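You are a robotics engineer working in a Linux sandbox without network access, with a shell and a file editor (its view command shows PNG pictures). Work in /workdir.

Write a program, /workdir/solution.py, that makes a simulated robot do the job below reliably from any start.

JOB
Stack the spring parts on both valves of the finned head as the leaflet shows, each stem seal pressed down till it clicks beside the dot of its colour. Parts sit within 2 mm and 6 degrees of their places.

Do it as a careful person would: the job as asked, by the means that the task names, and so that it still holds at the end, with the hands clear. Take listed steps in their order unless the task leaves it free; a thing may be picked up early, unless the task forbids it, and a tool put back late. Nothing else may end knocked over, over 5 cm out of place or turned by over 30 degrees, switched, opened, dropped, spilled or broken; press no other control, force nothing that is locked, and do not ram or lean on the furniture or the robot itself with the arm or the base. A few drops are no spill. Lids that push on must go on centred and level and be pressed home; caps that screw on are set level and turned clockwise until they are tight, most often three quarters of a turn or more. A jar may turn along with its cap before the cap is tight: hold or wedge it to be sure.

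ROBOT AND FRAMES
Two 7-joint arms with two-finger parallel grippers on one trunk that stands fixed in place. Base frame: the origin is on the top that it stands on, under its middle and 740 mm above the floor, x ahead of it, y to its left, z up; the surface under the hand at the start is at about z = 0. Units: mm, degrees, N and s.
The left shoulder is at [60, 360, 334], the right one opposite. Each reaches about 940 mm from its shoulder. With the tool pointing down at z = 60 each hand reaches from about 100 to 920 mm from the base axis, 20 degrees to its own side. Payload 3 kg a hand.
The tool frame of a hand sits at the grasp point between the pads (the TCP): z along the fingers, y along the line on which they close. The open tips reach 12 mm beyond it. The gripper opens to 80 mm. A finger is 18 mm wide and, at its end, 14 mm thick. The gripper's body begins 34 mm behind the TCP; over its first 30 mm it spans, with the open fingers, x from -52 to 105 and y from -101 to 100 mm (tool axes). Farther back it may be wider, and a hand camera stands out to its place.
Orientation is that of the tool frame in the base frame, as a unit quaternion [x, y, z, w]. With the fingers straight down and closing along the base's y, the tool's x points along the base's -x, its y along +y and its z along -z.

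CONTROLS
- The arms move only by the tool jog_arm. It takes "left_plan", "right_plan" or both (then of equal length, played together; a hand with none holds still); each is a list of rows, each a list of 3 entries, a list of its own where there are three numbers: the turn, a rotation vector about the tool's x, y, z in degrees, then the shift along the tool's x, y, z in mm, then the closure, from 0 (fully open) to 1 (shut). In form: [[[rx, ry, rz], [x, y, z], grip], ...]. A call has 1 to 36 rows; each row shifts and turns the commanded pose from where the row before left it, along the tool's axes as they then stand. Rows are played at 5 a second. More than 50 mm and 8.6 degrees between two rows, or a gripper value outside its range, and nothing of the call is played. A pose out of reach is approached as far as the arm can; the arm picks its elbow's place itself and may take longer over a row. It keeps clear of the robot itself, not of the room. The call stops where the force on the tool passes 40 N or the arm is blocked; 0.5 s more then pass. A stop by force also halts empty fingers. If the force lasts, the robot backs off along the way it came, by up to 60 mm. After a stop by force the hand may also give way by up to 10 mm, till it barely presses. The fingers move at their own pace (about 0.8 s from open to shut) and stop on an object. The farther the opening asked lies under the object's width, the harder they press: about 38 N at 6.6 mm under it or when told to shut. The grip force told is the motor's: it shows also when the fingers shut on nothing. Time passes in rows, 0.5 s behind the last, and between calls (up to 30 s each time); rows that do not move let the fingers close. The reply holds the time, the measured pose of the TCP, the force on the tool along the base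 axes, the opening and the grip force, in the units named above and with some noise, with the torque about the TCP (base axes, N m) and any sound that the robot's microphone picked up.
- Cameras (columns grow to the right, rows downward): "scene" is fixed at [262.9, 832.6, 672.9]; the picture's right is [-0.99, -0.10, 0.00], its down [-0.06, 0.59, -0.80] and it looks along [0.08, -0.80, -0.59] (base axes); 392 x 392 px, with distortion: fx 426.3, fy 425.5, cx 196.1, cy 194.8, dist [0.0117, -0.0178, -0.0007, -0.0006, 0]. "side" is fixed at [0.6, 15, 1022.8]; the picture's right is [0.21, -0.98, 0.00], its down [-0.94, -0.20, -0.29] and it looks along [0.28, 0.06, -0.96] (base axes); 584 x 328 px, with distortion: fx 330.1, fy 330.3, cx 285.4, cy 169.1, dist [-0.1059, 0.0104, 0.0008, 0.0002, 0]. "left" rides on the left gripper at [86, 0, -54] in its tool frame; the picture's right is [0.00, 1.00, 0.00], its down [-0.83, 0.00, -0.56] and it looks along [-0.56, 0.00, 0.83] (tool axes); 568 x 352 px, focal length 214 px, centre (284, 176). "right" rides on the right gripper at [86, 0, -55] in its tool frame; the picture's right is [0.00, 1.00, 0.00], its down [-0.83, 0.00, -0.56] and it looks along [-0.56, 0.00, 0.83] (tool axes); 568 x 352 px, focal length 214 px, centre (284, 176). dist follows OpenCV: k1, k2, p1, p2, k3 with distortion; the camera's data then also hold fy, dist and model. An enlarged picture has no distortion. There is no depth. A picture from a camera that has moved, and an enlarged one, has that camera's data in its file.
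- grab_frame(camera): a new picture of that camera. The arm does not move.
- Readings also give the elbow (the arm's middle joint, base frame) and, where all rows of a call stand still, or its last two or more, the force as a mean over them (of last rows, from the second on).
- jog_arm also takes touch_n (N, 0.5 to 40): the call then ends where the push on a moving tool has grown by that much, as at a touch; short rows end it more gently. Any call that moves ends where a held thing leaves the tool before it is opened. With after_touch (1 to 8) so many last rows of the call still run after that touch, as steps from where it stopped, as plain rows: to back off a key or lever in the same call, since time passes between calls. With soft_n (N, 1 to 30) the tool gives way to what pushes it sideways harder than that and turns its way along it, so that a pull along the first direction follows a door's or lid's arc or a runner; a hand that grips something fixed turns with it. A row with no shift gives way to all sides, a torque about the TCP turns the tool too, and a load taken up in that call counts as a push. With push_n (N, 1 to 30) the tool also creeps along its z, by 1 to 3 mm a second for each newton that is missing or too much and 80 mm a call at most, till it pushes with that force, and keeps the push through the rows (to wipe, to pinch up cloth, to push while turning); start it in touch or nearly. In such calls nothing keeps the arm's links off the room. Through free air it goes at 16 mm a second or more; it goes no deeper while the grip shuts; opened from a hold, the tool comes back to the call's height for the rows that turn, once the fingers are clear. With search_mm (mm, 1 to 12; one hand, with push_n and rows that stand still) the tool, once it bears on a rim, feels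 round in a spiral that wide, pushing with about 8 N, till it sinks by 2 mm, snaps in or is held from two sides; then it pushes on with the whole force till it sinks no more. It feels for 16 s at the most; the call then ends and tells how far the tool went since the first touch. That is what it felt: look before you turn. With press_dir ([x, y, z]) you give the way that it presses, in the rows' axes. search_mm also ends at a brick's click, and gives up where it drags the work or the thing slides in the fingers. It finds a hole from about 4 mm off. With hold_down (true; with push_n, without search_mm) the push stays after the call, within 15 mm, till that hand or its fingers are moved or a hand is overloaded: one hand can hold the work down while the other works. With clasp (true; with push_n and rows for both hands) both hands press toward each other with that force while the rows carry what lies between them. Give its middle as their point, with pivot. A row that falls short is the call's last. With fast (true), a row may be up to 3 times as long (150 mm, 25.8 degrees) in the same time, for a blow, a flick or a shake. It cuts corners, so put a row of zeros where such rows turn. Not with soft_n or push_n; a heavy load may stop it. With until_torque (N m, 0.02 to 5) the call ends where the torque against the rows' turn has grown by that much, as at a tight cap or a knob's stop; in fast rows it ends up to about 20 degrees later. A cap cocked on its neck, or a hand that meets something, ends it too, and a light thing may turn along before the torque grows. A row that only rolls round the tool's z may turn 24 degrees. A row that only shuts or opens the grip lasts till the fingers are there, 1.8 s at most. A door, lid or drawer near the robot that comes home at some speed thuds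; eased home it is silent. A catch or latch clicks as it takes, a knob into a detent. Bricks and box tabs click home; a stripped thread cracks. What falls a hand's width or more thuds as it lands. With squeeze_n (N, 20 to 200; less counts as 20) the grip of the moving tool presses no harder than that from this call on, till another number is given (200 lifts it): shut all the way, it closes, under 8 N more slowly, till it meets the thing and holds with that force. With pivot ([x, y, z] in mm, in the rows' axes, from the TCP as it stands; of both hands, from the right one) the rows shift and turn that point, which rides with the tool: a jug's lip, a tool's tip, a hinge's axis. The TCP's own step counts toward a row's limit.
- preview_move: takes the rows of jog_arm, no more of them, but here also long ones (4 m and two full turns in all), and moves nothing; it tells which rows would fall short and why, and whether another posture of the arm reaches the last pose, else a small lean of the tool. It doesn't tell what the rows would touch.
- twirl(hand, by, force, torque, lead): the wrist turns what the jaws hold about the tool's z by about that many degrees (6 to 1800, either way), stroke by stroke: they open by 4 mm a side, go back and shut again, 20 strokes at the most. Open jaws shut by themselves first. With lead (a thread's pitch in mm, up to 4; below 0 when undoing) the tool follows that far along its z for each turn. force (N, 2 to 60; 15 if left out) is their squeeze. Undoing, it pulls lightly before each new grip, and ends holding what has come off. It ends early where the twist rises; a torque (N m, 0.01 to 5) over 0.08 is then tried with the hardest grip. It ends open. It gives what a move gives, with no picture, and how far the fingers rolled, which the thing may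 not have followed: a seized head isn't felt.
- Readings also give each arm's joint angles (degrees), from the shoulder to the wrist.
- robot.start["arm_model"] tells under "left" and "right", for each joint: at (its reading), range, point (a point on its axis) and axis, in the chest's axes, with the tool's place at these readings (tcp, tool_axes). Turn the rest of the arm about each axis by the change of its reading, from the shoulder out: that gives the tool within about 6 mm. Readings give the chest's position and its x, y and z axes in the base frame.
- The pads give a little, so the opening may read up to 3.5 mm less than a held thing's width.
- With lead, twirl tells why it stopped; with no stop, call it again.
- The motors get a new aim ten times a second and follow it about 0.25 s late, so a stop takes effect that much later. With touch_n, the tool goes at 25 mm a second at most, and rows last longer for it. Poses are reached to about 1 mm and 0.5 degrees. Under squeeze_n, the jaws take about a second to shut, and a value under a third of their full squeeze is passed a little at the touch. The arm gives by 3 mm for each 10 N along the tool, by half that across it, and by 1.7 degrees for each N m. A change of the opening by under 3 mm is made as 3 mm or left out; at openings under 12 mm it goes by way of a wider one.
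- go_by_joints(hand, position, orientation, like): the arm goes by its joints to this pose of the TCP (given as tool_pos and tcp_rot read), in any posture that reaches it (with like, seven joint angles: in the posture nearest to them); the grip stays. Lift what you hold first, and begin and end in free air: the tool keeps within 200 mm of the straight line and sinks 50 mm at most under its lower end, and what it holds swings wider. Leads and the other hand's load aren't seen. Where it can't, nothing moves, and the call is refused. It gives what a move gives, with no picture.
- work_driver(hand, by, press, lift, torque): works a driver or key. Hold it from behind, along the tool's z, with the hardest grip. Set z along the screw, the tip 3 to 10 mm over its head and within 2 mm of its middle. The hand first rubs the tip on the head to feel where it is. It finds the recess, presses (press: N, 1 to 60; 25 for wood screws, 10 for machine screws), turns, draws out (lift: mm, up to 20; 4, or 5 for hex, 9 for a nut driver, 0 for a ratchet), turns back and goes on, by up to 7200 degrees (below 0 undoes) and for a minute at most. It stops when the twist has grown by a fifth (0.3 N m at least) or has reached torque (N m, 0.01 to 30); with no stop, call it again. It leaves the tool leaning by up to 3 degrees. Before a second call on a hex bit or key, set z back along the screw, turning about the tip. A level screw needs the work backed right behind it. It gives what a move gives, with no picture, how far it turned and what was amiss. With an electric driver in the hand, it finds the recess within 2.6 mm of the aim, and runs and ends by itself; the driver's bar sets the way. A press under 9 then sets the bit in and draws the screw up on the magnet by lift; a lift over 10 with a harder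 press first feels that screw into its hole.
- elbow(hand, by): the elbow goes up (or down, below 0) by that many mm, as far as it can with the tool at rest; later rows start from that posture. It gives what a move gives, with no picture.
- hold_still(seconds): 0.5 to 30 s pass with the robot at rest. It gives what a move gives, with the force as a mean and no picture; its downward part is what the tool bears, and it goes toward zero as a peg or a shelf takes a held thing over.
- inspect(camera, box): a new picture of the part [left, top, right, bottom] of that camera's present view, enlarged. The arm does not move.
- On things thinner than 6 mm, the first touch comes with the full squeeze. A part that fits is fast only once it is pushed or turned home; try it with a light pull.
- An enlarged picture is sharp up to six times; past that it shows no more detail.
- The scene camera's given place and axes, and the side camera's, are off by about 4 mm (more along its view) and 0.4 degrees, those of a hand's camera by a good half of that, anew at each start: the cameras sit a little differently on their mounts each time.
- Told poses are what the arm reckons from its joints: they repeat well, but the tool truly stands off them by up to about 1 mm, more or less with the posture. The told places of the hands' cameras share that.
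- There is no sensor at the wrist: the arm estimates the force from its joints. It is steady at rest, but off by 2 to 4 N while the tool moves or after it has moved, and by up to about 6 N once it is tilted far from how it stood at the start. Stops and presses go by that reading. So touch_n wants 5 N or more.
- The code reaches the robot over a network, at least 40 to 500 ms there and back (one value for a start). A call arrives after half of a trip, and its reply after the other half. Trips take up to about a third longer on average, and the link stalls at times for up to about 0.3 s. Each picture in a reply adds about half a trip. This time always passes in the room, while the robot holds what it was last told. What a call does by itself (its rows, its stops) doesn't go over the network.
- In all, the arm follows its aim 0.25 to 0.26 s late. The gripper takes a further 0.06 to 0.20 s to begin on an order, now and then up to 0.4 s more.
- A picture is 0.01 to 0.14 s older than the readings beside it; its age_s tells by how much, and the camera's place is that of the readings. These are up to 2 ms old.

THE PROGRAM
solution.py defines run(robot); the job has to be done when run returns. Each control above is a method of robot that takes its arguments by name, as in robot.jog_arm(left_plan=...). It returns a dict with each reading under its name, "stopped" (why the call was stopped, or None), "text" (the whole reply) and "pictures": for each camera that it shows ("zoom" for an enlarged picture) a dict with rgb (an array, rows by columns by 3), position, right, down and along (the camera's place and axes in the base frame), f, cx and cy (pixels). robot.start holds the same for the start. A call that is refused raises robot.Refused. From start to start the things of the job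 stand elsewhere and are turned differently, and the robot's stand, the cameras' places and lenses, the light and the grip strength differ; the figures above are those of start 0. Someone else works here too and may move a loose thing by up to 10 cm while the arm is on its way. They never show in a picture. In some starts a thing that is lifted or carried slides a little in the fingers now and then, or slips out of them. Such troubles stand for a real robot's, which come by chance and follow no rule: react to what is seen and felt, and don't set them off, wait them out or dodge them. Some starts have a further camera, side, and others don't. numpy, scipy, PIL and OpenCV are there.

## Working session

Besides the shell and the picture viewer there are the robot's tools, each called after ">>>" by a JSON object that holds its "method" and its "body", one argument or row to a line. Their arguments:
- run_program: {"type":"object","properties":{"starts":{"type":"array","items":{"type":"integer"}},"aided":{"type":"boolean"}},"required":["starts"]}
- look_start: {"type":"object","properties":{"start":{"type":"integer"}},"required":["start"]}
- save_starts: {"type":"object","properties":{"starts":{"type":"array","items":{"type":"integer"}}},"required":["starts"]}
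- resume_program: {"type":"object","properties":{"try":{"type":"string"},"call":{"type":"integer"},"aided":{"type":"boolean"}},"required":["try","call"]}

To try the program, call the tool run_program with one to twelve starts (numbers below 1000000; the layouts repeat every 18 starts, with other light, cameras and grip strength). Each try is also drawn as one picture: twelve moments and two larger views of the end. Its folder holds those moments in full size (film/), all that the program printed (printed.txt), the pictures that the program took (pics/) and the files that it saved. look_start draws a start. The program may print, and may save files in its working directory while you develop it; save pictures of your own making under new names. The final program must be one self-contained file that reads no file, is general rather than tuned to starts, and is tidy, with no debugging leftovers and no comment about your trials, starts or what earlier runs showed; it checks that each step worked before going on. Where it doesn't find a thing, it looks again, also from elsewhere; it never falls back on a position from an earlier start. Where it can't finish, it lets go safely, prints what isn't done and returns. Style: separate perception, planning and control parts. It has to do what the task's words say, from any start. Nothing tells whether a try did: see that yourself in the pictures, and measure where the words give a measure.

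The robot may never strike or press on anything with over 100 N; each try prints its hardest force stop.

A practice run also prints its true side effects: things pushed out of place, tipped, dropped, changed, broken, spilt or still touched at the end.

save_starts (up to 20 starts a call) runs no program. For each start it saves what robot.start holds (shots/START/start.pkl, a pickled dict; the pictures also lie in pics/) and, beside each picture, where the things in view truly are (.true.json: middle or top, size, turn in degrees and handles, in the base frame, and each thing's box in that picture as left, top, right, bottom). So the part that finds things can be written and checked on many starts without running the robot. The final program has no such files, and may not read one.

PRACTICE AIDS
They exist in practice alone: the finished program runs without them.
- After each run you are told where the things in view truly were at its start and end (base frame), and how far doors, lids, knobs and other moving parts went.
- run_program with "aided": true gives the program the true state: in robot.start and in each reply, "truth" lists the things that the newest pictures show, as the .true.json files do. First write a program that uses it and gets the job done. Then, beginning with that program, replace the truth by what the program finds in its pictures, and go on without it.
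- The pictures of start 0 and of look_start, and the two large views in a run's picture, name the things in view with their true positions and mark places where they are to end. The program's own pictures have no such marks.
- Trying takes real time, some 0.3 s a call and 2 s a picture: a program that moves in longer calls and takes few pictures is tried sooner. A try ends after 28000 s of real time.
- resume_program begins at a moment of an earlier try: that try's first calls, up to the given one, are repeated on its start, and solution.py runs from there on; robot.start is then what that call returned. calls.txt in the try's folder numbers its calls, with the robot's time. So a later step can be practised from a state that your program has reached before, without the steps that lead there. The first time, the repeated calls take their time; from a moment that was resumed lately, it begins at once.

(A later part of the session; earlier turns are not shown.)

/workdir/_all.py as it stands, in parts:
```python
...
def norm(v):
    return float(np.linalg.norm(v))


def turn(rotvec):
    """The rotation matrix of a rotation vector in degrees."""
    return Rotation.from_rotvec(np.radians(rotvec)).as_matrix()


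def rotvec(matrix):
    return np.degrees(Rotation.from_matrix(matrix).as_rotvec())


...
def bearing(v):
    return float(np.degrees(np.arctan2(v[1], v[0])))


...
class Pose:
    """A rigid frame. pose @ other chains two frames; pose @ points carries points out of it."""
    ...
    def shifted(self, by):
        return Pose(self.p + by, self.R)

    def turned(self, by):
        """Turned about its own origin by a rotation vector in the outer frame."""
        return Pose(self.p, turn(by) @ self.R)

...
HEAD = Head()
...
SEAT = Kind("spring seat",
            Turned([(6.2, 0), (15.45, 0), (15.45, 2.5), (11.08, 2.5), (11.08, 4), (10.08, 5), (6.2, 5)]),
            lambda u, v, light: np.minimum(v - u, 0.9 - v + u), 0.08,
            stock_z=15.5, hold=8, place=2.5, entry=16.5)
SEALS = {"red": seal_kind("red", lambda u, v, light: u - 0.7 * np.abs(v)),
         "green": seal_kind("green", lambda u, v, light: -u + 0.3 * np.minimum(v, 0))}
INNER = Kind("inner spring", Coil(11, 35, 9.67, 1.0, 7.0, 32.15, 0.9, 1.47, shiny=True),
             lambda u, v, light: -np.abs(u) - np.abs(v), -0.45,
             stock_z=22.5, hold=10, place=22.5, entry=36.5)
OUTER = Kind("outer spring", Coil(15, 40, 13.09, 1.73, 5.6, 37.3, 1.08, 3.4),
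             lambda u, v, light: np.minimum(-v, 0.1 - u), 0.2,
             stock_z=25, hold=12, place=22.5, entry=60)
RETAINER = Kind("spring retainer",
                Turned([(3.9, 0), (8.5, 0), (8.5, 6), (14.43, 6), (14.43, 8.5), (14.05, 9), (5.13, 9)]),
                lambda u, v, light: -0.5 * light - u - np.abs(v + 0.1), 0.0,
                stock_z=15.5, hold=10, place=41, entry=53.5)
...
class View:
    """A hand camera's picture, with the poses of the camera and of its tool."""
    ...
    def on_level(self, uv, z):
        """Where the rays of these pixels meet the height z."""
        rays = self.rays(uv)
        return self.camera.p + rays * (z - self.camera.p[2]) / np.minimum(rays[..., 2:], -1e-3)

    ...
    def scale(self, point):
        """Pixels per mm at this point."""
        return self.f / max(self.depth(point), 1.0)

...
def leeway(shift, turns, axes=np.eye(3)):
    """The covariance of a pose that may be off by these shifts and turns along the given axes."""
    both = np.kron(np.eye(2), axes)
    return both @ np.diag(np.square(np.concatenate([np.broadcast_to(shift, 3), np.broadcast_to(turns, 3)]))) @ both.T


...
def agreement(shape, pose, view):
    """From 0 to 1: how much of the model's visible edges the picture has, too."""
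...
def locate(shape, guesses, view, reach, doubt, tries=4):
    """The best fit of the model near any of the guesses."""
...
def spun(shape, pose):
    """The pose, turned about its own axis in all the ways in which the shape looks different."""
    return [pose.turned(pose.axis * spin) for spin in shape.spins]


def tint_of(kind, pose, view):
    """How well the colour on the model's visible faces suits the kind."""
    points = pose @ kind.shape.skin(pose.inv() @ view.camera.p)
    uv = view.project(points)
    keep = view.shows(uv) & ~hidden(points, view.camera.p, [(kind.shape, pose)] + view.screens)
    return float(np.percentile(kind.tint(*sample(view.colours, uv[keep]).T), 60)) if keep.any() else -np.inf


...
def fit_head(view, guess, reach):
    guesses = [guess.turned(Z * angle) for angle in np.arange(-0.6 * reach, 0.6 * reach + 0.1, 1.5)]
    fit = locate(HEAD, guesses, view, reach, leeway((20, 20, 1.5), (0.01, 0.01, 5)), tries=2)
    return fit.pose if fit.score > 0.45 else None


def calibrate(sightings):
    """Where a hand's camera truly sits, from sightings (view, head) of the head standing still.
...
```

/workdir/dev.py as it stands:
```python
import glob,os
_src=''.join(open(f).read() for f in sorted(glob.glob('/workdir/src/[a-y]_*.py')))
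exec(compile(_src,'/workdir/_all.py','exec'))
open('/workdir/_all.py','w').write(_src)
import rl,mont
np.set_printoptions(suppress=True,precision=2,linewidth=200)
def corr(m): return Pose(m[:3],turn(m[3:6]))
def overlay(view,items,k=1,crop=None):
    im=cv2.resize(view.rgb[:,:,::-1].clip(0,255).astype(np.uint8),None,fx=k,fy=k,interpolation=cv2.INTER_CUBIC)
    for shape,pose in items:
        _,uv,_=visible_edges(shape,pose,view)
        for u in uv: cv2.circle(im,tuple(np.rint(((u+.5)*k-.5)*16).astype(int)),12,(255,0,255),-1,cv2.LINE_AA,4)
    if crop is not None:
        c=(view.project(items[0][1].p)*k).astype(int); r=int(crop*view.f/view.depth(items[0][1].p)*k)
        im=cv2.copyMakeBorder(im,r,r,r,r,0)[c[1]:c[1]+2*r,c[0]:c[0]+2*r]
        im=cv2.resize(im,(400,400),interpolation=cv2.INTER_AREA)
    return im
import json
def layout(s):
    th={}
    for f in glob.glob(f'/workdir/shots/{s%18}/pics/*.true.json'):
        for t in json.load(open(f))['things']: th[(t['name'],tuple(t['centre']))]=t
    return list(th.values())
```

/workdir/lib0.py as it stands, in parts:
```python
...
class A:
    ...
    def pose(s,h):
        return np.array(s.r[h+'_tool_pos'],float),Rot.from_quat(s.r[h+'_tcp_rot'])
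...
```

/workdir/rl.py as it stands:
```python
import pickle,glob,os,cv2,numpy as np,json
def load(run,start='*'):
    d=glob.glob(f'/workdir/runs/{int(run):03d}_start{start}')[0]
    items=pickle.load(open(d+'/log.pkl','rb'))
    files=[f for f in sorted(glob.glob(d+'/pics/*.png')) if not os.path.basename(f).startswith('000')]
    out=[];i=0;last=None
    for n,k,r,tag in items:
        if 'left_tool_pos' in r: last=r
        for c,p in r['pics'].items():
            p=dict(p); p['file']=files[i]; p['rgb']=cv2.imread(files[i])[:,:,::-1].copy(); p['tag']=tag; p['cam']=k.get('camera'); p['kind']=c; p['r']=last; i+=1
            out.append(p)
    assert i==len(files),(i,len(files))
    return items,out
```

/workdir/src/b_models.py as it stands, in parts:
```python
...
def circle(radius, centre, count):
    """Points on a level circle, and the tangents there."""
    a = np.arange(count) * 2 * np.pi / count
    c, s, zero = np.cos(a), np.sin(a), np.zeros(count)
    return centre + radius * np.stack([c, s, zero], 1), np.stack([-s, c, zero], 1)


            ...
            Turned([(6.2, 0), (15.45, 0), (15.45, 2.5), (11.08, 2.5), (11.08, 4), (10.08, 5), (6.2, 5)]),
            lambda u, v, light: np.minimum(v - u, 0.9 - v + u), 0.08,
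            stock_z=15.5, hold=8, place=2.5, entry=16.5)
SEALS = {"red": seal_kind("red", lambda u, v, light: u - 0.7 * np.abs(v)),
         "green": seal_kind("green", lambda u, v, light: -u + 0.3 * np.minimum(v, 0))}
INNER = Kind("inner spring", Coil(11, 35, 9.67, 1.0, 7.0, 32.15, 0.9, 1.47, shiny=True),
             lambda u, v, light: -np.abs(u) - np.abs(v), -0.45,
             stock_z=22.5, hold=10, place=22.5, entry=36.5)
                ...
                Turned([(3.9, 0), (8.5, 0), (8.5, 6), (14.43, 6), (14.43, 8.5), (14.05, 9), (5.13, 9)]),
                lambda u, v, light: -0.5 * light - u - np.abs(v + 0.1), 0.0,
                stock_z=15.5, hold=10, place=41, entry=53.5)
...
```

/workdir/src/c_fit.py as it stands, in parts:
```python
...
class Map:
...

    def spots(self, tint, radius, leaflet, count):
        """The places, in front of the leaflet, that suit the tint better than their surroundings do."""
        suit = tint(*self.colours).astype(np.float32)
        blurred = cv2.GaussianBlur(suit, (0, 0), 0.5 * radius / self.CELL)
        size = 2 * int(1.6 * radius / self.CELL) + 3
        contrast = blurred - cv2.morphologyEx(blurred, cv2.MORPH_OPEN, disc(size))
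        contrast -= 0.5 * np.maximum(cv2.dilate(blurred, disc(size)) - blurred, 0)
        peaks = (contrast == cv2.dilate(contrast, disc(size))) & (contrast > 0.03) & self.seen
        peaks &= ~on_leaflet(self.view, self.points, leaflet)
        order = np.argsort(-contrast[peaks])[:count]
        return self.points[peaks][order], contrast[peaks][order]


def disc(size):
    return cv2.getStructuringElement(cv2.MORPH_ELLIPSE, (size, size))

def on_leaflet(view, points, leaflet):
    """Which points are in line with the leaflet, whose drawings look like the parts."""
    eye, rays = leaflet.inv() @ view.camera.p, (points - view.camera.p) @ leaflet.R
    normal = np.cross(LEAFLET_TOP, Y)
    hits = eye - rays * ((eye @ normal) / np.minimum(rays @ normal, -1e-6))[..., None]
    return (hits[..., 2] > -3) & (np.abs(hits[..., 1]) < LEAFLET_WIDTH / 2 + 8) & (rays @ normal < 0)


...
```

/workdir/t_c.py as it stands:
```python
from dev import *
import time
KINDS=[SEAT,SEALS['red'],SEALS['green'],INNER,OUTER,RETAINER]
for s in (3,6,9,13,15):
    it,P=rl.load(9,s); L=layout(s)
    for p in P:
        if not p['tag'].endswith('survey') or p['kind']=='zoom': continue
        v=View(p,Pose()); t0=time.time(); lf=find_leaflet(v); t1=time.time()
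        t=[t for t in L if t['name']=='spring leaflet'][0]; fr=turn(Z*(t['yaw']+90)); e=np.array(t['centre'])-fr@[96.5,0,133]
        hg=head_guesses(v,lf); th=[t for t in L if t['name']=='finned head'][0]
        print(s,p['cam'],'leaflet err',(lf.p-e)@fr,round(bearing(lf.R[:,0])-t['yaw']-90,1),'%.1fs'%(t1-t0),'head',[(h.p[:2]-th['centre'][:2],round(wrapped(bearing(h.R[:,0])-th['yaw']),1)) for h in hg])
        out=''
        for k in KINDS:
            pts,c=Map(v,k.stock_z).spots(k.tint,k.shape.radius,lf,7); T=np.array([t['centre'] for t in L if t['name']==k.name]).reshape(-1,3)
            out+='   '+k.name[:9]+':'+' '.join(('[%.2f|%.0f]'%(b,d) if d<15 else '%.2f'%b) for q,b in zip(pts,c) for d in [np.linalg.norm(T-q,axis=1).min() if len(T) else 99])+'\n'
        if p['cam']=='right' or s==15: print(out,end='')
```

View /workdir/v/surv.png

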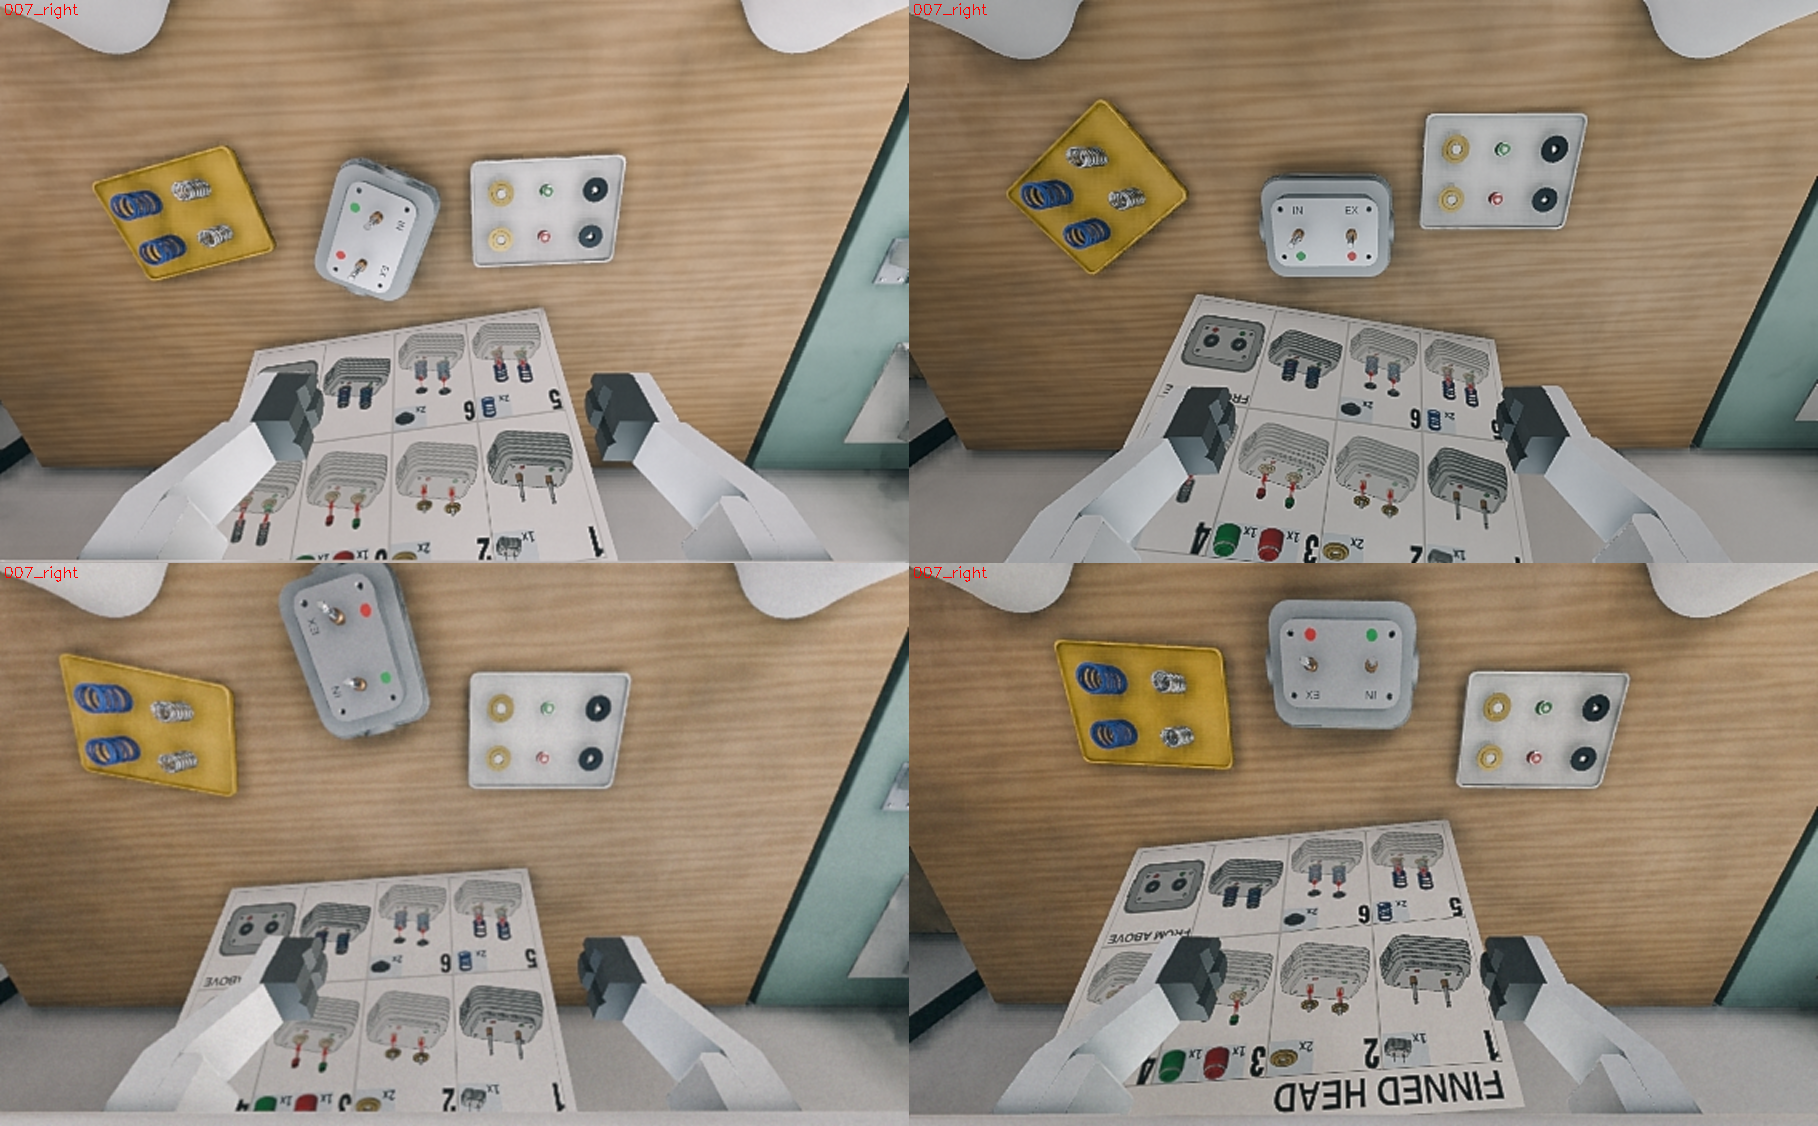

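```bash
cd /workdir && python - <<'E'
import re
s=open('src/c_fit.py').read()
old=s[s.index('    def spots(self, tint'):s.index('def on_leaflet')]
new='''    def spots(self, tint, radius, leaflet, count):
        """The places, in front of the leaflet, that suit the tint better than all around them does."""
        suit = np.maximum(tint(*self.colours), 0).astype(np.float32)
        blurred = cv2.GaussianBlur(suit, (0, 0), 0.45 * radius / self.CELL)
        reach = int((1.6 * radius + 6) / self.CELL)
        ring = cv2.circle(np.zeros((2 * reach + 1,) * 2, np.uint8), (reach, reach), reach, 1)
        contrast = blurred - cv2.dilate(blurred, ring)
        peaks = (contrast == cv2.dilate(contrast, np.ones_like(ring))) & (contrast > 0.015) & self.seen
        peaks &= ~on_leaflet(self.view, self.points, leaflet)
        order = np.argsort(-contrast[peaks])[:count]
        return self.points[peaks][order], contrast[peaks][order]


'''
s=s.replace(old,new); open('src/c_fit.py','w').write(s)
s=open('src/b_models.py').read()
s=s.replace("lambda u, v, light: np.minimum(v - u, 0.9 - v + u), 0.08","lambda u, v, light: np.minimum(v - u, 0.3) + np.minimum(light + 0.1, 0), 0.08")
s=s.replace("u - 0.7 * np.abs(v)","u - np.abs(v)").replace("-u + 0.3 * np.minimum(v, 0)","-u + np.minimum(v, 0)")
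s=s.replace("lambda u, v, light: -np.abs(u) - np.abs(v), -0.45","lambda u, v, light: 0.5 - np.abs(u) - np.abs(v), 0.05")
s=s.replace("lambda u, v, light: -0.5 * light - u - np.abs(v + 0.1), 0.0","lambda u, v, light: -0.5 * light - np.abs(u + 0.1) - np.abs(v + 0.05), 0.0")
open('src/b_models.py','w').write(s)
E
python t_c.py
```

```text
3 right leaflet err [2.13 0.39 0.  ] -1.0 0.5s head [(array([-0.19,  2.08]), -0.2), (array([  -0.76, -270.9 ]), -134.8), (array([   0.63, -216.86]), -9.6)]
   spring se:[0.12|4] 0.11 0.10 [0.08|2] 0.05
   red stem :0.45 [0.18|2] 0.02 0.02 0.02
   green ste:0.38 [0.12|1] 0.02 0.02 0.02 0.02 0.02
   inner spr:[0.17|2] [0.17|2] 0.13 0.13 0.13 0.12 0.03
   outer spr:[0.21|6] [0.15|4] 0.06 0.06
   spring re:[0.16|3] [0.10|3] 0.09 0.06 0.05 0.04 0.03
3 left leaflet err [1.21 6.65 0.  ] -1.0 0.5s head [(array([1.13, 3.95]), -0.9)]
6 right leaflet err [6.02 6.38 0.  ] -0.5 0.4s head [(array([ 3., -1.]), 0.0), (array([-10.01, 211.13]), 178.1)]
   spring se:[0.15|4] [0.13|5] 0.11 0.10 0.10 0.08 0.02
   red stem :0.37 [0.26|2] 0.02
   green ste:0.35 [0.15|3] 0.08 0.05 0.05 0.03 0.03
   inner spr:[0.23|6] [0.18|4] 0.18 0.17 0.15 0.14 0.02
   outer spr:[0.21|2] [0.19|4] 0.07 0.06
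   spring re:[0.24|2] [0.19|4] 0.08 0.08 0.05 0.03 0.03
6 left leaflet err [ 3.12 -0.22  0.  ] -0.5 0.4s head [(array([ 1., -1.]), 0.0)]
9 right leaflet err [ 0.75 -7.34  0.  ] 0.5 0.5s head [(array([ 1.31, -0.22]), 0.0), (array([127.86, 218.32]), 70.1), (array([  74.87, -286.84]), -7.7), (array([  56.43, -221.4 ]), 176.1), (array([  60.76, -269.9 ]), -37.2)]
   spring se:[0.12|5] 0.12 [0.11|5] 0.08 0.03 0.02 0.02
   red stem :0.57 [0.15|4] 0.03 0.02
   green ste:0.39 [0.12|4] 0.05 0.05 0.04 0.03 0.03
   inner spr:[0.19|1] 0.18 0.18 [0.15|1] 0.14 0.14 0.06
   outer spr:[0.20|1] [0.16|2] 0.07 0.06
   spring re:[0.18|1] [0.14|2] 0.06 0.04 0.03 0.02 0.02
9 left leaflet err [ 1.17 -1.35  0.  ] 0.5 0.4s head [(array([ 3.31, -0.22]), 0.0), (array([  59.32, -218.26]), 174.1), (array([124.93, 223.85]), 80.1)]
13 right leaflet err [-1.43 -3.78 -0.  ] 0.0 0.4s head [(array([-1., -4.]), 0.0)]
   spring se:[0.16|7] [0.15|9] 0.11 0.09 0.06 0.02 0.02
   red stem :0.69 0.22 0.02 0.02
   green ste:0.63 0.15 0.08 0.07 0.05 0.02 0.02
   inner spr:[0.30|5] [0.29|4] 0.21 0.21 0.20 0.05 0.03
   outer spr:[0.20|4] [0.18|2] 0.05 0.05 0.04
   spring re:[0.25|3] [0.22|3] 0.13 0.07 0.05 0.04 0.04
13 left leaflet err [ 2.96 -0.22 -0.  ] 0.0 0.4s head [(array([ 91., -48.]), 0.0), (array([111.98, 229.93]), 2.0)]
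15 right leaflet err [-2.52 -2.19 -0.  ] 0.0 0.4s head [(array([-3.21, -0.94]), -1.1), (array([  8.28, -10.92]), 23.2)]
   spring se:[0.09|7] 0.08 [0.07|7] 0.06 0.02 0.02
   red stem :0.32 0.15 0.06 0.04 0.03 0.03
   green ste:0.19 0.10 0.03 0.02 0.02 0.02
   inner spr:[0.24|4] [0.22|3] 0.18 0.16 0.12 0.10 0.02
   outer spr:[0.27|4] [0.21|2] 0.06 0.05 0.02
   spring re:[0.10|5] 0.04 [0.03|6] 0.03 0.03
15 left leaflet err [ 1.37  0.02 -0.  ] 0.0 0.4s head [(array([-2.27, -0.94]), -1.2), (array([-41.95, 202.7 ]), -176.3), (array([   2.38, -300.29]), 26.0)]
   spring se:[0.13|6] 0.10 [0.09|3] 0.08 0.05 0.03 0.03
   red stem :0.43 0.09 0.02
   green ste:0.24 0.10 0.02 0.02 0.02 0.02
   inner spr:[0.26|6] [0.26|5] 0.17 0.14 0.10 0.08 0.02
   outer spr:[0.22|6] [0.16|2] 0.06 0.06
   spring re:[0.22|4] [0.15|4] 0.06 0.06 0.05 0.04 0.03
```

```bash
cd /workdir && cat t_m5.py | head -50; python - <<'E'
from dev import *
it,P=rl.load(14,2)
print([(p['tag'],p['kind'],p['cam'],round(p['f'])) for p in P])
for t in layout(2): print(t['name'],t['centre'],t['yaw'])
z=np.load('cal14.npz'); print(dict(z))
for r in (11,12,13):
    it,P=rl.load(r,2)
    print(r,[(p['tag'],p['cam'][0],round(p['f'])) for p in P if p['kind']=='zoom'])
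E
```

```text
from dev import *
from scipy.ndimage import maximum_filter
it,P=rl.load(14); M=np.load('cal14.npz')
for h,c in (('right',Pose([300.8,210.05,0],turn([0,0,-90]))),('left',Pose([304,-266.3,0],turn([0,0,-80.3])))):
    V=[View(p,corr(M[h])) for p in P if p['cam']==h and p['tag']!='head']
    E=[v.edge_field(.5) for v in V]
    ds=np.arange(-8,3,.2); zs=np.arange(22,-2,-.2); S=np.zeros((len(zs),len(ds)))
    for i,z in enumerate(zs):
      for j,d in enumerate(ds):
        t=np.linspace(-1,1,30); pts=[];tan=[]
        for sg in (-1,1):
            pts+=[np.stack([t*75,0*t+sg*(65+d),0*t+z],1),np.stack([0*t+sg*(90+d),t*50,0*t+z],1)]; tan+=[np.tile(X,(30,1)),np.tile(Y,(30,1))]
        W=c@np.concatenate(pts); T=np.concatenate(tan)@c.R.T; tot=0;n0=0
        for v,e in zip(V,E):
            uv=v.project(W); k=v.shows(uv)
            if not k.any(): continue
            n=unit(v.project(W+.1*T)-uv)[k,::-1]*(1,-1); f=sample(e,uv[k]); tot+=np.sum(f[:,0]*(n[:,0]**2-n[:,1]**2)+f[:,1]*2*n[:,0]*n[:,1]); n0+=k.sum()
        S[i,j]=tot/n0
    pk=np.argwhere((S==maximum_filter(S,7))&(S>.1))
    for i,j in sorted(pk,key=lambda k:-S[k[0],k[1]])[:5]: print(h,'   d %.1f z %.1f s %.2f'%(ds[j],zs[i],S[i,j]))
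ims=[]
for s in (3,6,9,13,15):
    it,P=rl.load(9,s)
    ims+=[p['file'] for p in P if p['tag'].endswith('survey') and p['kind']!='zoom']
print(len(ims))
mont.mont(ims,'v/a.png',3,1)
[('head', 'zoom', 'right', 801), ('head', 'zoom', 'right', 594), ('head', 'zoom', 'right', 427), ('head', 'zoom', 'right', 353), ('head', 'zoom', 'right', 427), ('head', 'zoom', 'right', 425), ('head', 'zoom', 'right', 655), ('head', 'zoom', 'right', 356), ('head', 'zoom', 'right', 468), ('head', 'zoom', 'right', 566), ('head', 'zoom', 'right', 529), ('seat', 'zoom', 'right', 1285), ('seat', 'zoom', 'right', 1103), ('seat', 'zoom', 'right', 909), ('seat', 'zoom', 'right', 774), ('seat', 'zoom', 'right', 1035), ('seat', 'zoom', 'right', 1013), ('seat', 'zoom', 'right', 1285), ('seal', 'zoom', 'right', 1285), ('seal', 'zoom', 'right', 1285), ('seal', 'zoom', 'right', 1285), ('seal', 'zoom', 'right', 1107), ('seal', 'zoom', 'right', 1286), ('seal', 'zoom', 'right', 1285), ('seal', 'zoom', 'right', 1285), ('ret', 'zoom', 'right', 1285), ('ret', 'zoom', 'right', 1104), ('ret', 'zoom', 'right', 907), ('ret', 'zoom', 'right', 769), ('ret', 'zoom', 'right', 1034), ('ret', 'zoom', 'right', 1019), ('ret', 'zoom', 'right', 1285), ('tray', 'zoom', 'right', 335), ('tray', 'zoom', 'right', 305), ('tray', 'zoom', 'right', 308), ('head', 'zoom', 'left', 802), ('head', 'zoom', 'left', 593), ('head', 'zoom', 'left', 426), ('head', 'zoom', 'left', 356), ('head', 'zoom', 'left', 425), ('head', 'zoom', 'left', 427), ('head', 'zoom', 'left', 655), ('head', 'zoom', 'left', 357), ('head', 'zoom', 'left', 466), ('head', 'zoom', 'left', 566), ('head', 'zoom', 'left', 531), ('inner', 'zoom', 'left', 1196), ('inner', 'zoom', 'left', 934), ('inner', 'zoom', 'left', 802), ('inner', 'zoom', 'left', 670), ('inner', 'zoom',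 'left', 858), ('inner', 'zoom', 'left', 840), ('inner', 'zoom', 'left', 1248), ('outer', 'zoom', 'left', 1037), ('outer', 'zoom', 'left', 811), ('outer', 'zoom', 'left', 694), ('outer', 'zoom', 'left', 579), ('outer', 'zoom', 'left', 742), ('outer', 'zoom', 'left', 724), ('outer', 'zoom', 'left', 1080), ('tray', 'zoom', 'left', 336), ('tray', 'zoom', 'left', 305), ('tray', 'zoom', 'left', 308)]
finned head [314.0, 0.0, 54.0] -151.0
spring seat [272.0, 155.0, 16.0] -90.0
inner spring [270.0, -237.0, 23.0] -80.0
outer spring [282.0, -306.0, 25.0] -80.0
spring retainer [272.0, 265.0, 16.0] -90.0
spring seat [328.0, 155.0, 16.0] -90.0
inner spring [325.0, -227.0, 23.0] -80.0
outer spring [337.0, -296.0, 25.0] -80.0
spring retainer [328.0, 265.0, 16.0] -90.0
green stem seal [272.0, 210.0, 11.0] -90.0
red stem seal [328.0, 210.0, 11.0] -90.0
spring leaflet [548.0, -49.0, 133.0] -88.0
spring tray [304.0, -267.0, 8.0] -80.0
seal tray [300.0, 210.0, 9.0] -90.0
{'right': array([ 0.5 ,  1.95, -0.9 , -0.13, -0.04, -0.14]), 'left': array([-2.26,  0.77,  1.73,  0.19, -0.21, -0.15])}
11 [('seatopen', 'r', 857), ('seatshut', 'r', 857), ('seathover', 'r', 642), ('seathover', 's', 3044), ('seatlow', 'r', 642), ('seatlow', 's', 3044), ('seatdone', 'r', 428), ('seatdone', 's', 3044), ('sealopen', 'r', 857), ('sealshut', 'r', 857), ('sealhover', 'r', 642), ('sealhover', 's', 3044), ('seallow', 'r', 642), ('seallow', 's', 3044), ('sealpushed', 'r', 642), ('sealpushed', 's', 3044), ('sealdone', 'r', 428), ('sealdone', 's', 3044)]
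12 [('inneropen', 'l', 642), ('innershut', 'l', 642), ('innerhover', 'l', 536), ('innerhover', 's', 3044), ('innerlow', 'l', 536), ('innerlow', 's', 3044), ('innerdone', 'l', 428), ('innerdone', 's', 3044), ('outeropen', 'l', 642), ('outershut', 'l', 642), ('outerhover', 'l', 536), ('outerhover', 's', 3044), ('outerlow', 'l', 536), ('outerlow', 's', 3044), ('outerdone', 'l', 428), ('outerdone', 's', 3044), ('retopen', 'r', 642), ('retshut', 'r', 642), ('rethover', 'r', 642), ('rethover', 's', 3044), ('retlow', 'r', 642), ('retlow', 's', 3044), ('retpushed', 'r', 642), ('retpushed', 's', 3044), ('retdone', 'r', 428), ('retdone', 's', 3044)]
13 [('inneropen', 'l', 642), ('innershut', 'l', 642), ('innerhover', 'l', 536), ('innerhover', 's', 3044), ('innerlow', 'l', 536), ('innerlow', 's', 3044), ('innerdone', 'l', 428), ('innerdone', 's', 3044), ('outeropen', 'l', 642), ('outershut', 'l', 642), ('outerhover', 'l', 536), ('outerhover', 's', 3044), ('outerlow', 'l', 536), ('outerlow', 's', 3044), ('outerdone', 'l', 428), ('outerdone', 's', 3044), ('retopen', 'r', 642), ('retshut', 'r', 642), ('rethover', 'r', 642), ('rethover', 's', 3044), ('retlow', 'r', 642), ('retlow', 's', 3044), ('retpushed', 'r', 642), ('retpushed', 's', 3044), ('retdone', 'r', 428), ('retdone', 's', 3044)]
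```

```bash
cd /workdir && cat > t_d.py <<'E'
from dev import *
import time
it,P=rl.load(14,2); M=np.load('cal14.npz'); rng=np.random.default_rng(0)
H=Pose([314,0,58],turn([0,0,-151]))
for h in ('right','left'):
    S=[]
    for p in P:
        if p['tag']=='head' and p['cam']==h:
            v=View(p,Pose()); t0=time.time()
            g=H.shifted([*rng.uniform(-4,4,2),0]).turned(Z*rng.uniform(-3,3))
            f=fit_head(v,g,10)
            print(h,'%.1f'%v.scale(H.p),None if f is None else (f.p,round(bearing(f.R[:,0]),2),round(agreement(HEAD,f,v),2)),'%.2fs'%(time.time()-t0))
            if f: S.append((v,f))
    c,r=calibrate(S); print(c.p,rotvec(c.R),r,M[h])
T={'seat':(SEAT,[272,155]),'seal':(SEALS['red'],[328,210]),'ret':(RETAINER,[272,265]),'inner':(INNER,[270,-237]),'outer':(OUTER,[282,-306])}
KINDS=[SEAT,SEALS['red'],SEALS['green'],INNER,OUTER,RETAINER]
for p in P:
    if p['tag'] in T:
        v=View(p,corr(M[p['cam']])); k,xy=T[p['tag']]
        c=v.on_level(v.centre,k.stock_z); 
        L=np.array([t['centre'] for t in layout(2) if t['name'][-4:]==k.name[-4:] or (k.name[:5]==t['name'][:5] and 'spring'==k.name[-6:])],float)
        L=np.array([t['centre'] for t in layout(2) if t['name']==k.name or 'seal' in k.name and 'stem' in t['name']],float)
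        xy=L[np.argmin(np.linalg.norm(L-c,axis=1))][:2]
        out=''
        for kk in KINDS:
            t0=time.time()
            g=Pose([*(xy+rng.uniform(-5,5,2)),kk.stock_z])
            f=locate(kk.shape,spun(kk.shape,g),v,10,leeway((20,20,.5),(1,1,15)))
            s='%.2f/%.2f '%(f.score,tint_of(kk,f.pose,v))
            if kk is k: out+='['+s+'] '; mine=(f.pose.p-[*xy,k.stock_z],round(f.pose.lean,1),'%.2fs'%(time.time()-t0))
            else: out+=s
        print(p['tag'],'%.1f'%v.scale(c),out,*mine)
E
python t_d.py
```

```text
right 2.5 (array([312.36,   0.13,  56.37]), -151.56, 0.94) 0.08s
right 2.5 (array([312.54,   0.06,  56.34]), -151.53, 0.92) 0.08s
right 2.5 (array([312.98,  -0.18,  56.16]), -151.51, 0.9) 0.07s
right 2.5 (array([312.78,  -0.04,  56.02]), -151.54, 0.93) 0.07s
right 2.5 (array([313.27,  -0.82,  55.95]), -151.56, 0.91) 0.07s
right 2.5 (array([314.29,  -1.24,  55.91]), -151.51, 0.9) 0.07s
right 2.5 (array([313.85,  -1.43,  56.04]), -151.52, 0.92) 0.07s
right 2.5 (array([314.17,  -1.06,  55.79]), -151.55, 0.94) 0.07s
right 2.5 (array([315.37,  -0.91,  55.79]), -151.57, 0.9) 0.07s
right 2.5 (array([315.87,  -0.25,  56.13]), -151.47, 0.9) 0.08s
right 2.5 (array([314.11,  -1.06,  55.65]), -151.5, 0.93) 0.08s
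[ 0.51  1.88 -0.84] [-0.13 -0.06 -0.11] 0.09012622006224927 [ 0.5   1.95 -0.9  -0.13 -0.04 -0.14]
left 2.5 (array([313.27,   4.09,  59.22]), -151.3, 0.86) 0.07s
left 2.5 (array([313.19,   3.58,  59.27]), -151.25, 0.9) 0.07s
left 2.5 (array([312.86,   3.13,  59.53]), -151.28, 0.86) 0.07s
left 2.5 (array([313.23,   3.26,  59.16]), -151.27, 0.87) 0.06s
left 2.5 (array([315.02,   3.35,  59.08]), -151.35, 0.88) 0.06s
left 2.5 (array([316.89,   1.95,  59.35]), -151.29, 0.86) 0.06s
left 2.5 (array([317.34,   1.58,  58.85]), -151.23, 0.86) 0.07s
left 2.5 (array([316.77,   1.93,  58.84]), -151.26, 0.84) 0.07s
left 2.5 (array([317.07,  -0.41,  59.14]), -151.21, 0.87) 0.07s
left 2.5 (array([315.92,  -2.69,  59.38]), -151.21, 0.84) 0.06s
left 2.5 (array([316.85,   1.52,  59.04]), -151.28, 0.87) 0.06s
[-2.39  0.52  1.4 ] [ 0.12 -0.19 -0.17] 0.11908319246313206 [-2.26  0.77  1.73  0.19 -0.21 -0.15]
seat 6.6 [0.82/0.20 ] 0.37/-0.21 0.36/-0.10 0.22/0.12 0.19/-0.00 0.22/-0.62  [0.53 0.06 0.17] 0.1 0.03s
seat 8.2 [0.79/0.18 ] 0.36/-0.17 0.36/-0.09 0.20/0.39 0.19/0.00 0.36/-0.66  [0.9  0.03 0.09] 0.1 0.03s
seat 9.2 [0.27/0.15 ] 0.31/-0.17 0.31/-0.10 0.22/0.25 0.18/-0.05 0.32/-0.62  [-0.02 -0.8  -0.03] 0.2 0.03s
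seat 6.3 [0.00/-inf ] 0.00/-inf 0.00/-inf 0.00/0.28 0.00/-0.00 0.00/-inf  [3.02 4.24 0.  ] 0.0 0.01s
seat 8.4 [0.66/0.16 ] 0.30/-0.33 0.30/-0.11 0.16/-0.09 0.15/-0.00 0.34/-0.66  [ 0.85 -0.06 -0.03] 0.1 0.03s
seat 7.6 [0.78/0.22 ] 0.34/-0.31 0.35/-0.13 0.19/-0.03 0.16/0.00 0.35/-0.72  [0.89 0.08 0.01] 0.1 0.03s
seat 5.9 [0.73/0.25 ] 0.31/-0.31 0.31/-0.13 0.19/-0.12 0.20/-0.01 0.32/-0.72  [ 0.65 -0.1   0.11] 0.1 0.03s
seal 6.4 0.21/0.01 [0.72/-0.65 ] 0.71/0.74 0.15/0.48 0.10/0.00 0.15/-0.29  [ 0.75 -0.05  0.14] 0.2 0.01s
seal 9.2 0.17/-0.00 [0.75/-0.67 ] 0.75/0.91 0.16/0.48 0.10/0.00 0.16/-0.22  [ 0.54 -0.24  0.36] 0.0 0.01s
seal 12.4 0.15/0.01 [0.77/-0.69 ] 0.76/1.04 0.17/0.48 0.12/0.01 0.18/-0.22  [ 0.68 -0.45  0.21] 0.2 0.01s
seal 8.6 0.00/-inf [0.00/-inf ] 0.00/-inf 0.00/-inf 0.00/-inf 0.00/-inf  [0.61 0.78 0.  ] 0.0 0.00s
seal 10.1 0.15/0.00 [0.74/-0.52 ] 0.74/0.96 0.17/0.48 0.12/0.00 0.16/-0.20  [ 0.68 -0.3   0.23] 0.2 0.01s
seal 9.2 0.21/0.01 [0.70/-0.78 ] 0.70/0.89 0.14/0.48 0.14/0.00 0.14/-0.21  [ 0.85 -0.12  0.38] 0.1 0.01s
seal 5.7 0.22/0.02 [0.69/-0.63 ] 0.69/0.70 0.18/0.48 0.10/0.00 0.13/-0.26  [ 0.82 -0.21  0.05] 0.3 0.01s
ret 6.6 0.14/-0.48 0.18/-0.39 0.18/0.17 0.16/0.17 0.18/0.11 [0.74/0.19 ]  [ 0.74 -0.05  0.01] 0.2 0.01s
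ret 8.2 0.19/-0.26 0.17/-0.36 0.17/0.15 0.16/0.20 0.15/0.07 [0.82/0.07 ]  [0.89 0.08 0.16] 0.1 0.01s
ret 9.2 0.22/-0.20 0.15/-0.35 0.13/0.15 0.14/0.43 0.15/0.10 [0.84/0.08 ]  [ 0.66 -0.24  0.01] 0.1 0.01s
ret 6.3 0.00/-inf 0.00/-inf 0.00/-inf 0.00/-inf 0.00/-inf [0.00/-inf ]  [0.04 2.53 0.  ] 0.0 0.00s
ret 8.5 0.19/-0.72 0.16/-0.40 0.19/0.23 0.16/0.43 0.19/0.04 [0.70/0.30 ]  [0.8  0.2  0.08] 0.1 0.01s
ret 7.6 0.21/-0.75 0.16/-0.35 0.17/0.16 0.16/0.23 0.16/0.08 [0.70/0.33 ]  [0.7  0.04 0.04] 0.2 0.01s
ret 5.9 0.18/-0.81 0.13/-0.38 0.15/0.21 0.15/0.14 0.16/0.08 [0.64/0.31 ]  [ 0.75  0.16 -0.02] 0.1 0.01s
inner 5.8 0.42/0.06 0.35/-0.14 0.34/0.03 [0.64/0.35 ] 0.31/-0.21 0.34/-0.10  [ 0.31  0.15 -0.12] 0.3 0.08s
inner 6.4 0.39/0.04 0.29/-0.15 0.27/0.04 [0.59/0.33 ] 0.30/-0.24 0.33/-0.06  [ 0.86 -0.33 -0.31] 0.3 0.08s
inner 6.9 0.37/0.06 0.21/-0.18 0.32/0.02 [0.54/0.39 ] 0.29/-0.28 0.30/-0.12  [0.53 0.06 0.01] 0.5 0.07s
inner 5.0 0.36/0.02 0.30/-0.22 0.31/0.02 [0.60/0.35 ] 0.29/-0.37 0.28/-0.19  [ 0.56 -0.8  -0.11] 0.2 0.09s
inner 6.7 0.32/0.03 0.28/-0.18 0.29/0.04 [0.68/0.36 ] 0.33/-0.17 0.28/-0.04  [ 0.18  0.34 -0.01] 1.1 0.08s
inner 6.0 0.40/0.04 0.34/-0.13 0.30/0.03 [0.63/0.35 ] 0.35/-0.17 0.34/-0.11  [0.32 0.9  0.2 ] 1.2 0.09s
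inner 5.7 0.41/0.05 0.34/-0.11 0.35/0.03 [0.70/0.38 ] 0.33/-0.21 0.31/-0.14  [ 0.12 -0.16 -0.  ] 0.7 0.08s
outer 5.1 0.32/-0.15 0.19/-1.14 0.19/0.31 0.34/-0.49 [0.76/0.48 ] 0.41/-0.53  [ 0.8   0.11 -0.24] 0.2 0.10s
outer 5.7 0.25/-0.28 0.17/-0.98 0.16/0.29 0.32/-0.51 [0.80/0.47 ] 0.31/-0.56  [0.78 0.08 0.17] 0.1 0.10s
outer 6.2 0.28/-0.21 0.18/-0.98 0.19/0.27 0.29/-0.47 [0.77/0.44 ] 0.27/-0.42  [ 0.6  -0.    0.16] 0.0 0.11s
outer 4.4 0.34/-0.23 0.17/-0.51 0.18/-0.02 0.32/-0.14 [0.72/0.50 ] 0.47/-0.40  [ 0.39 -0.21  0.15] 0.2 0.10s
outer 5.9 0.22/-0.03 0.18/-0.97 0.20/0.24 0.33/-0.46 [0.77/0.47 ] 0.35/-0.52  [ 0.54 -0.01  0.43] 0.2 0.10s
outer 5.3 0.34/-0.25 0.20/-0.91 0.20/0.18 0.34/-0.45 [0.80/0.47 ] 0.37/-0.50  [ 0.22  0.07 -0.2 ] 0.5 0.10s
outer 5.0 0.40/-0.15 0.22/-0.71 0.22/0.17 0.39/-0.37 [0.76/0.48 ] 0.42/-0.44  [ 0.56 -0.14 -0.17] 0.2 0.10s
```

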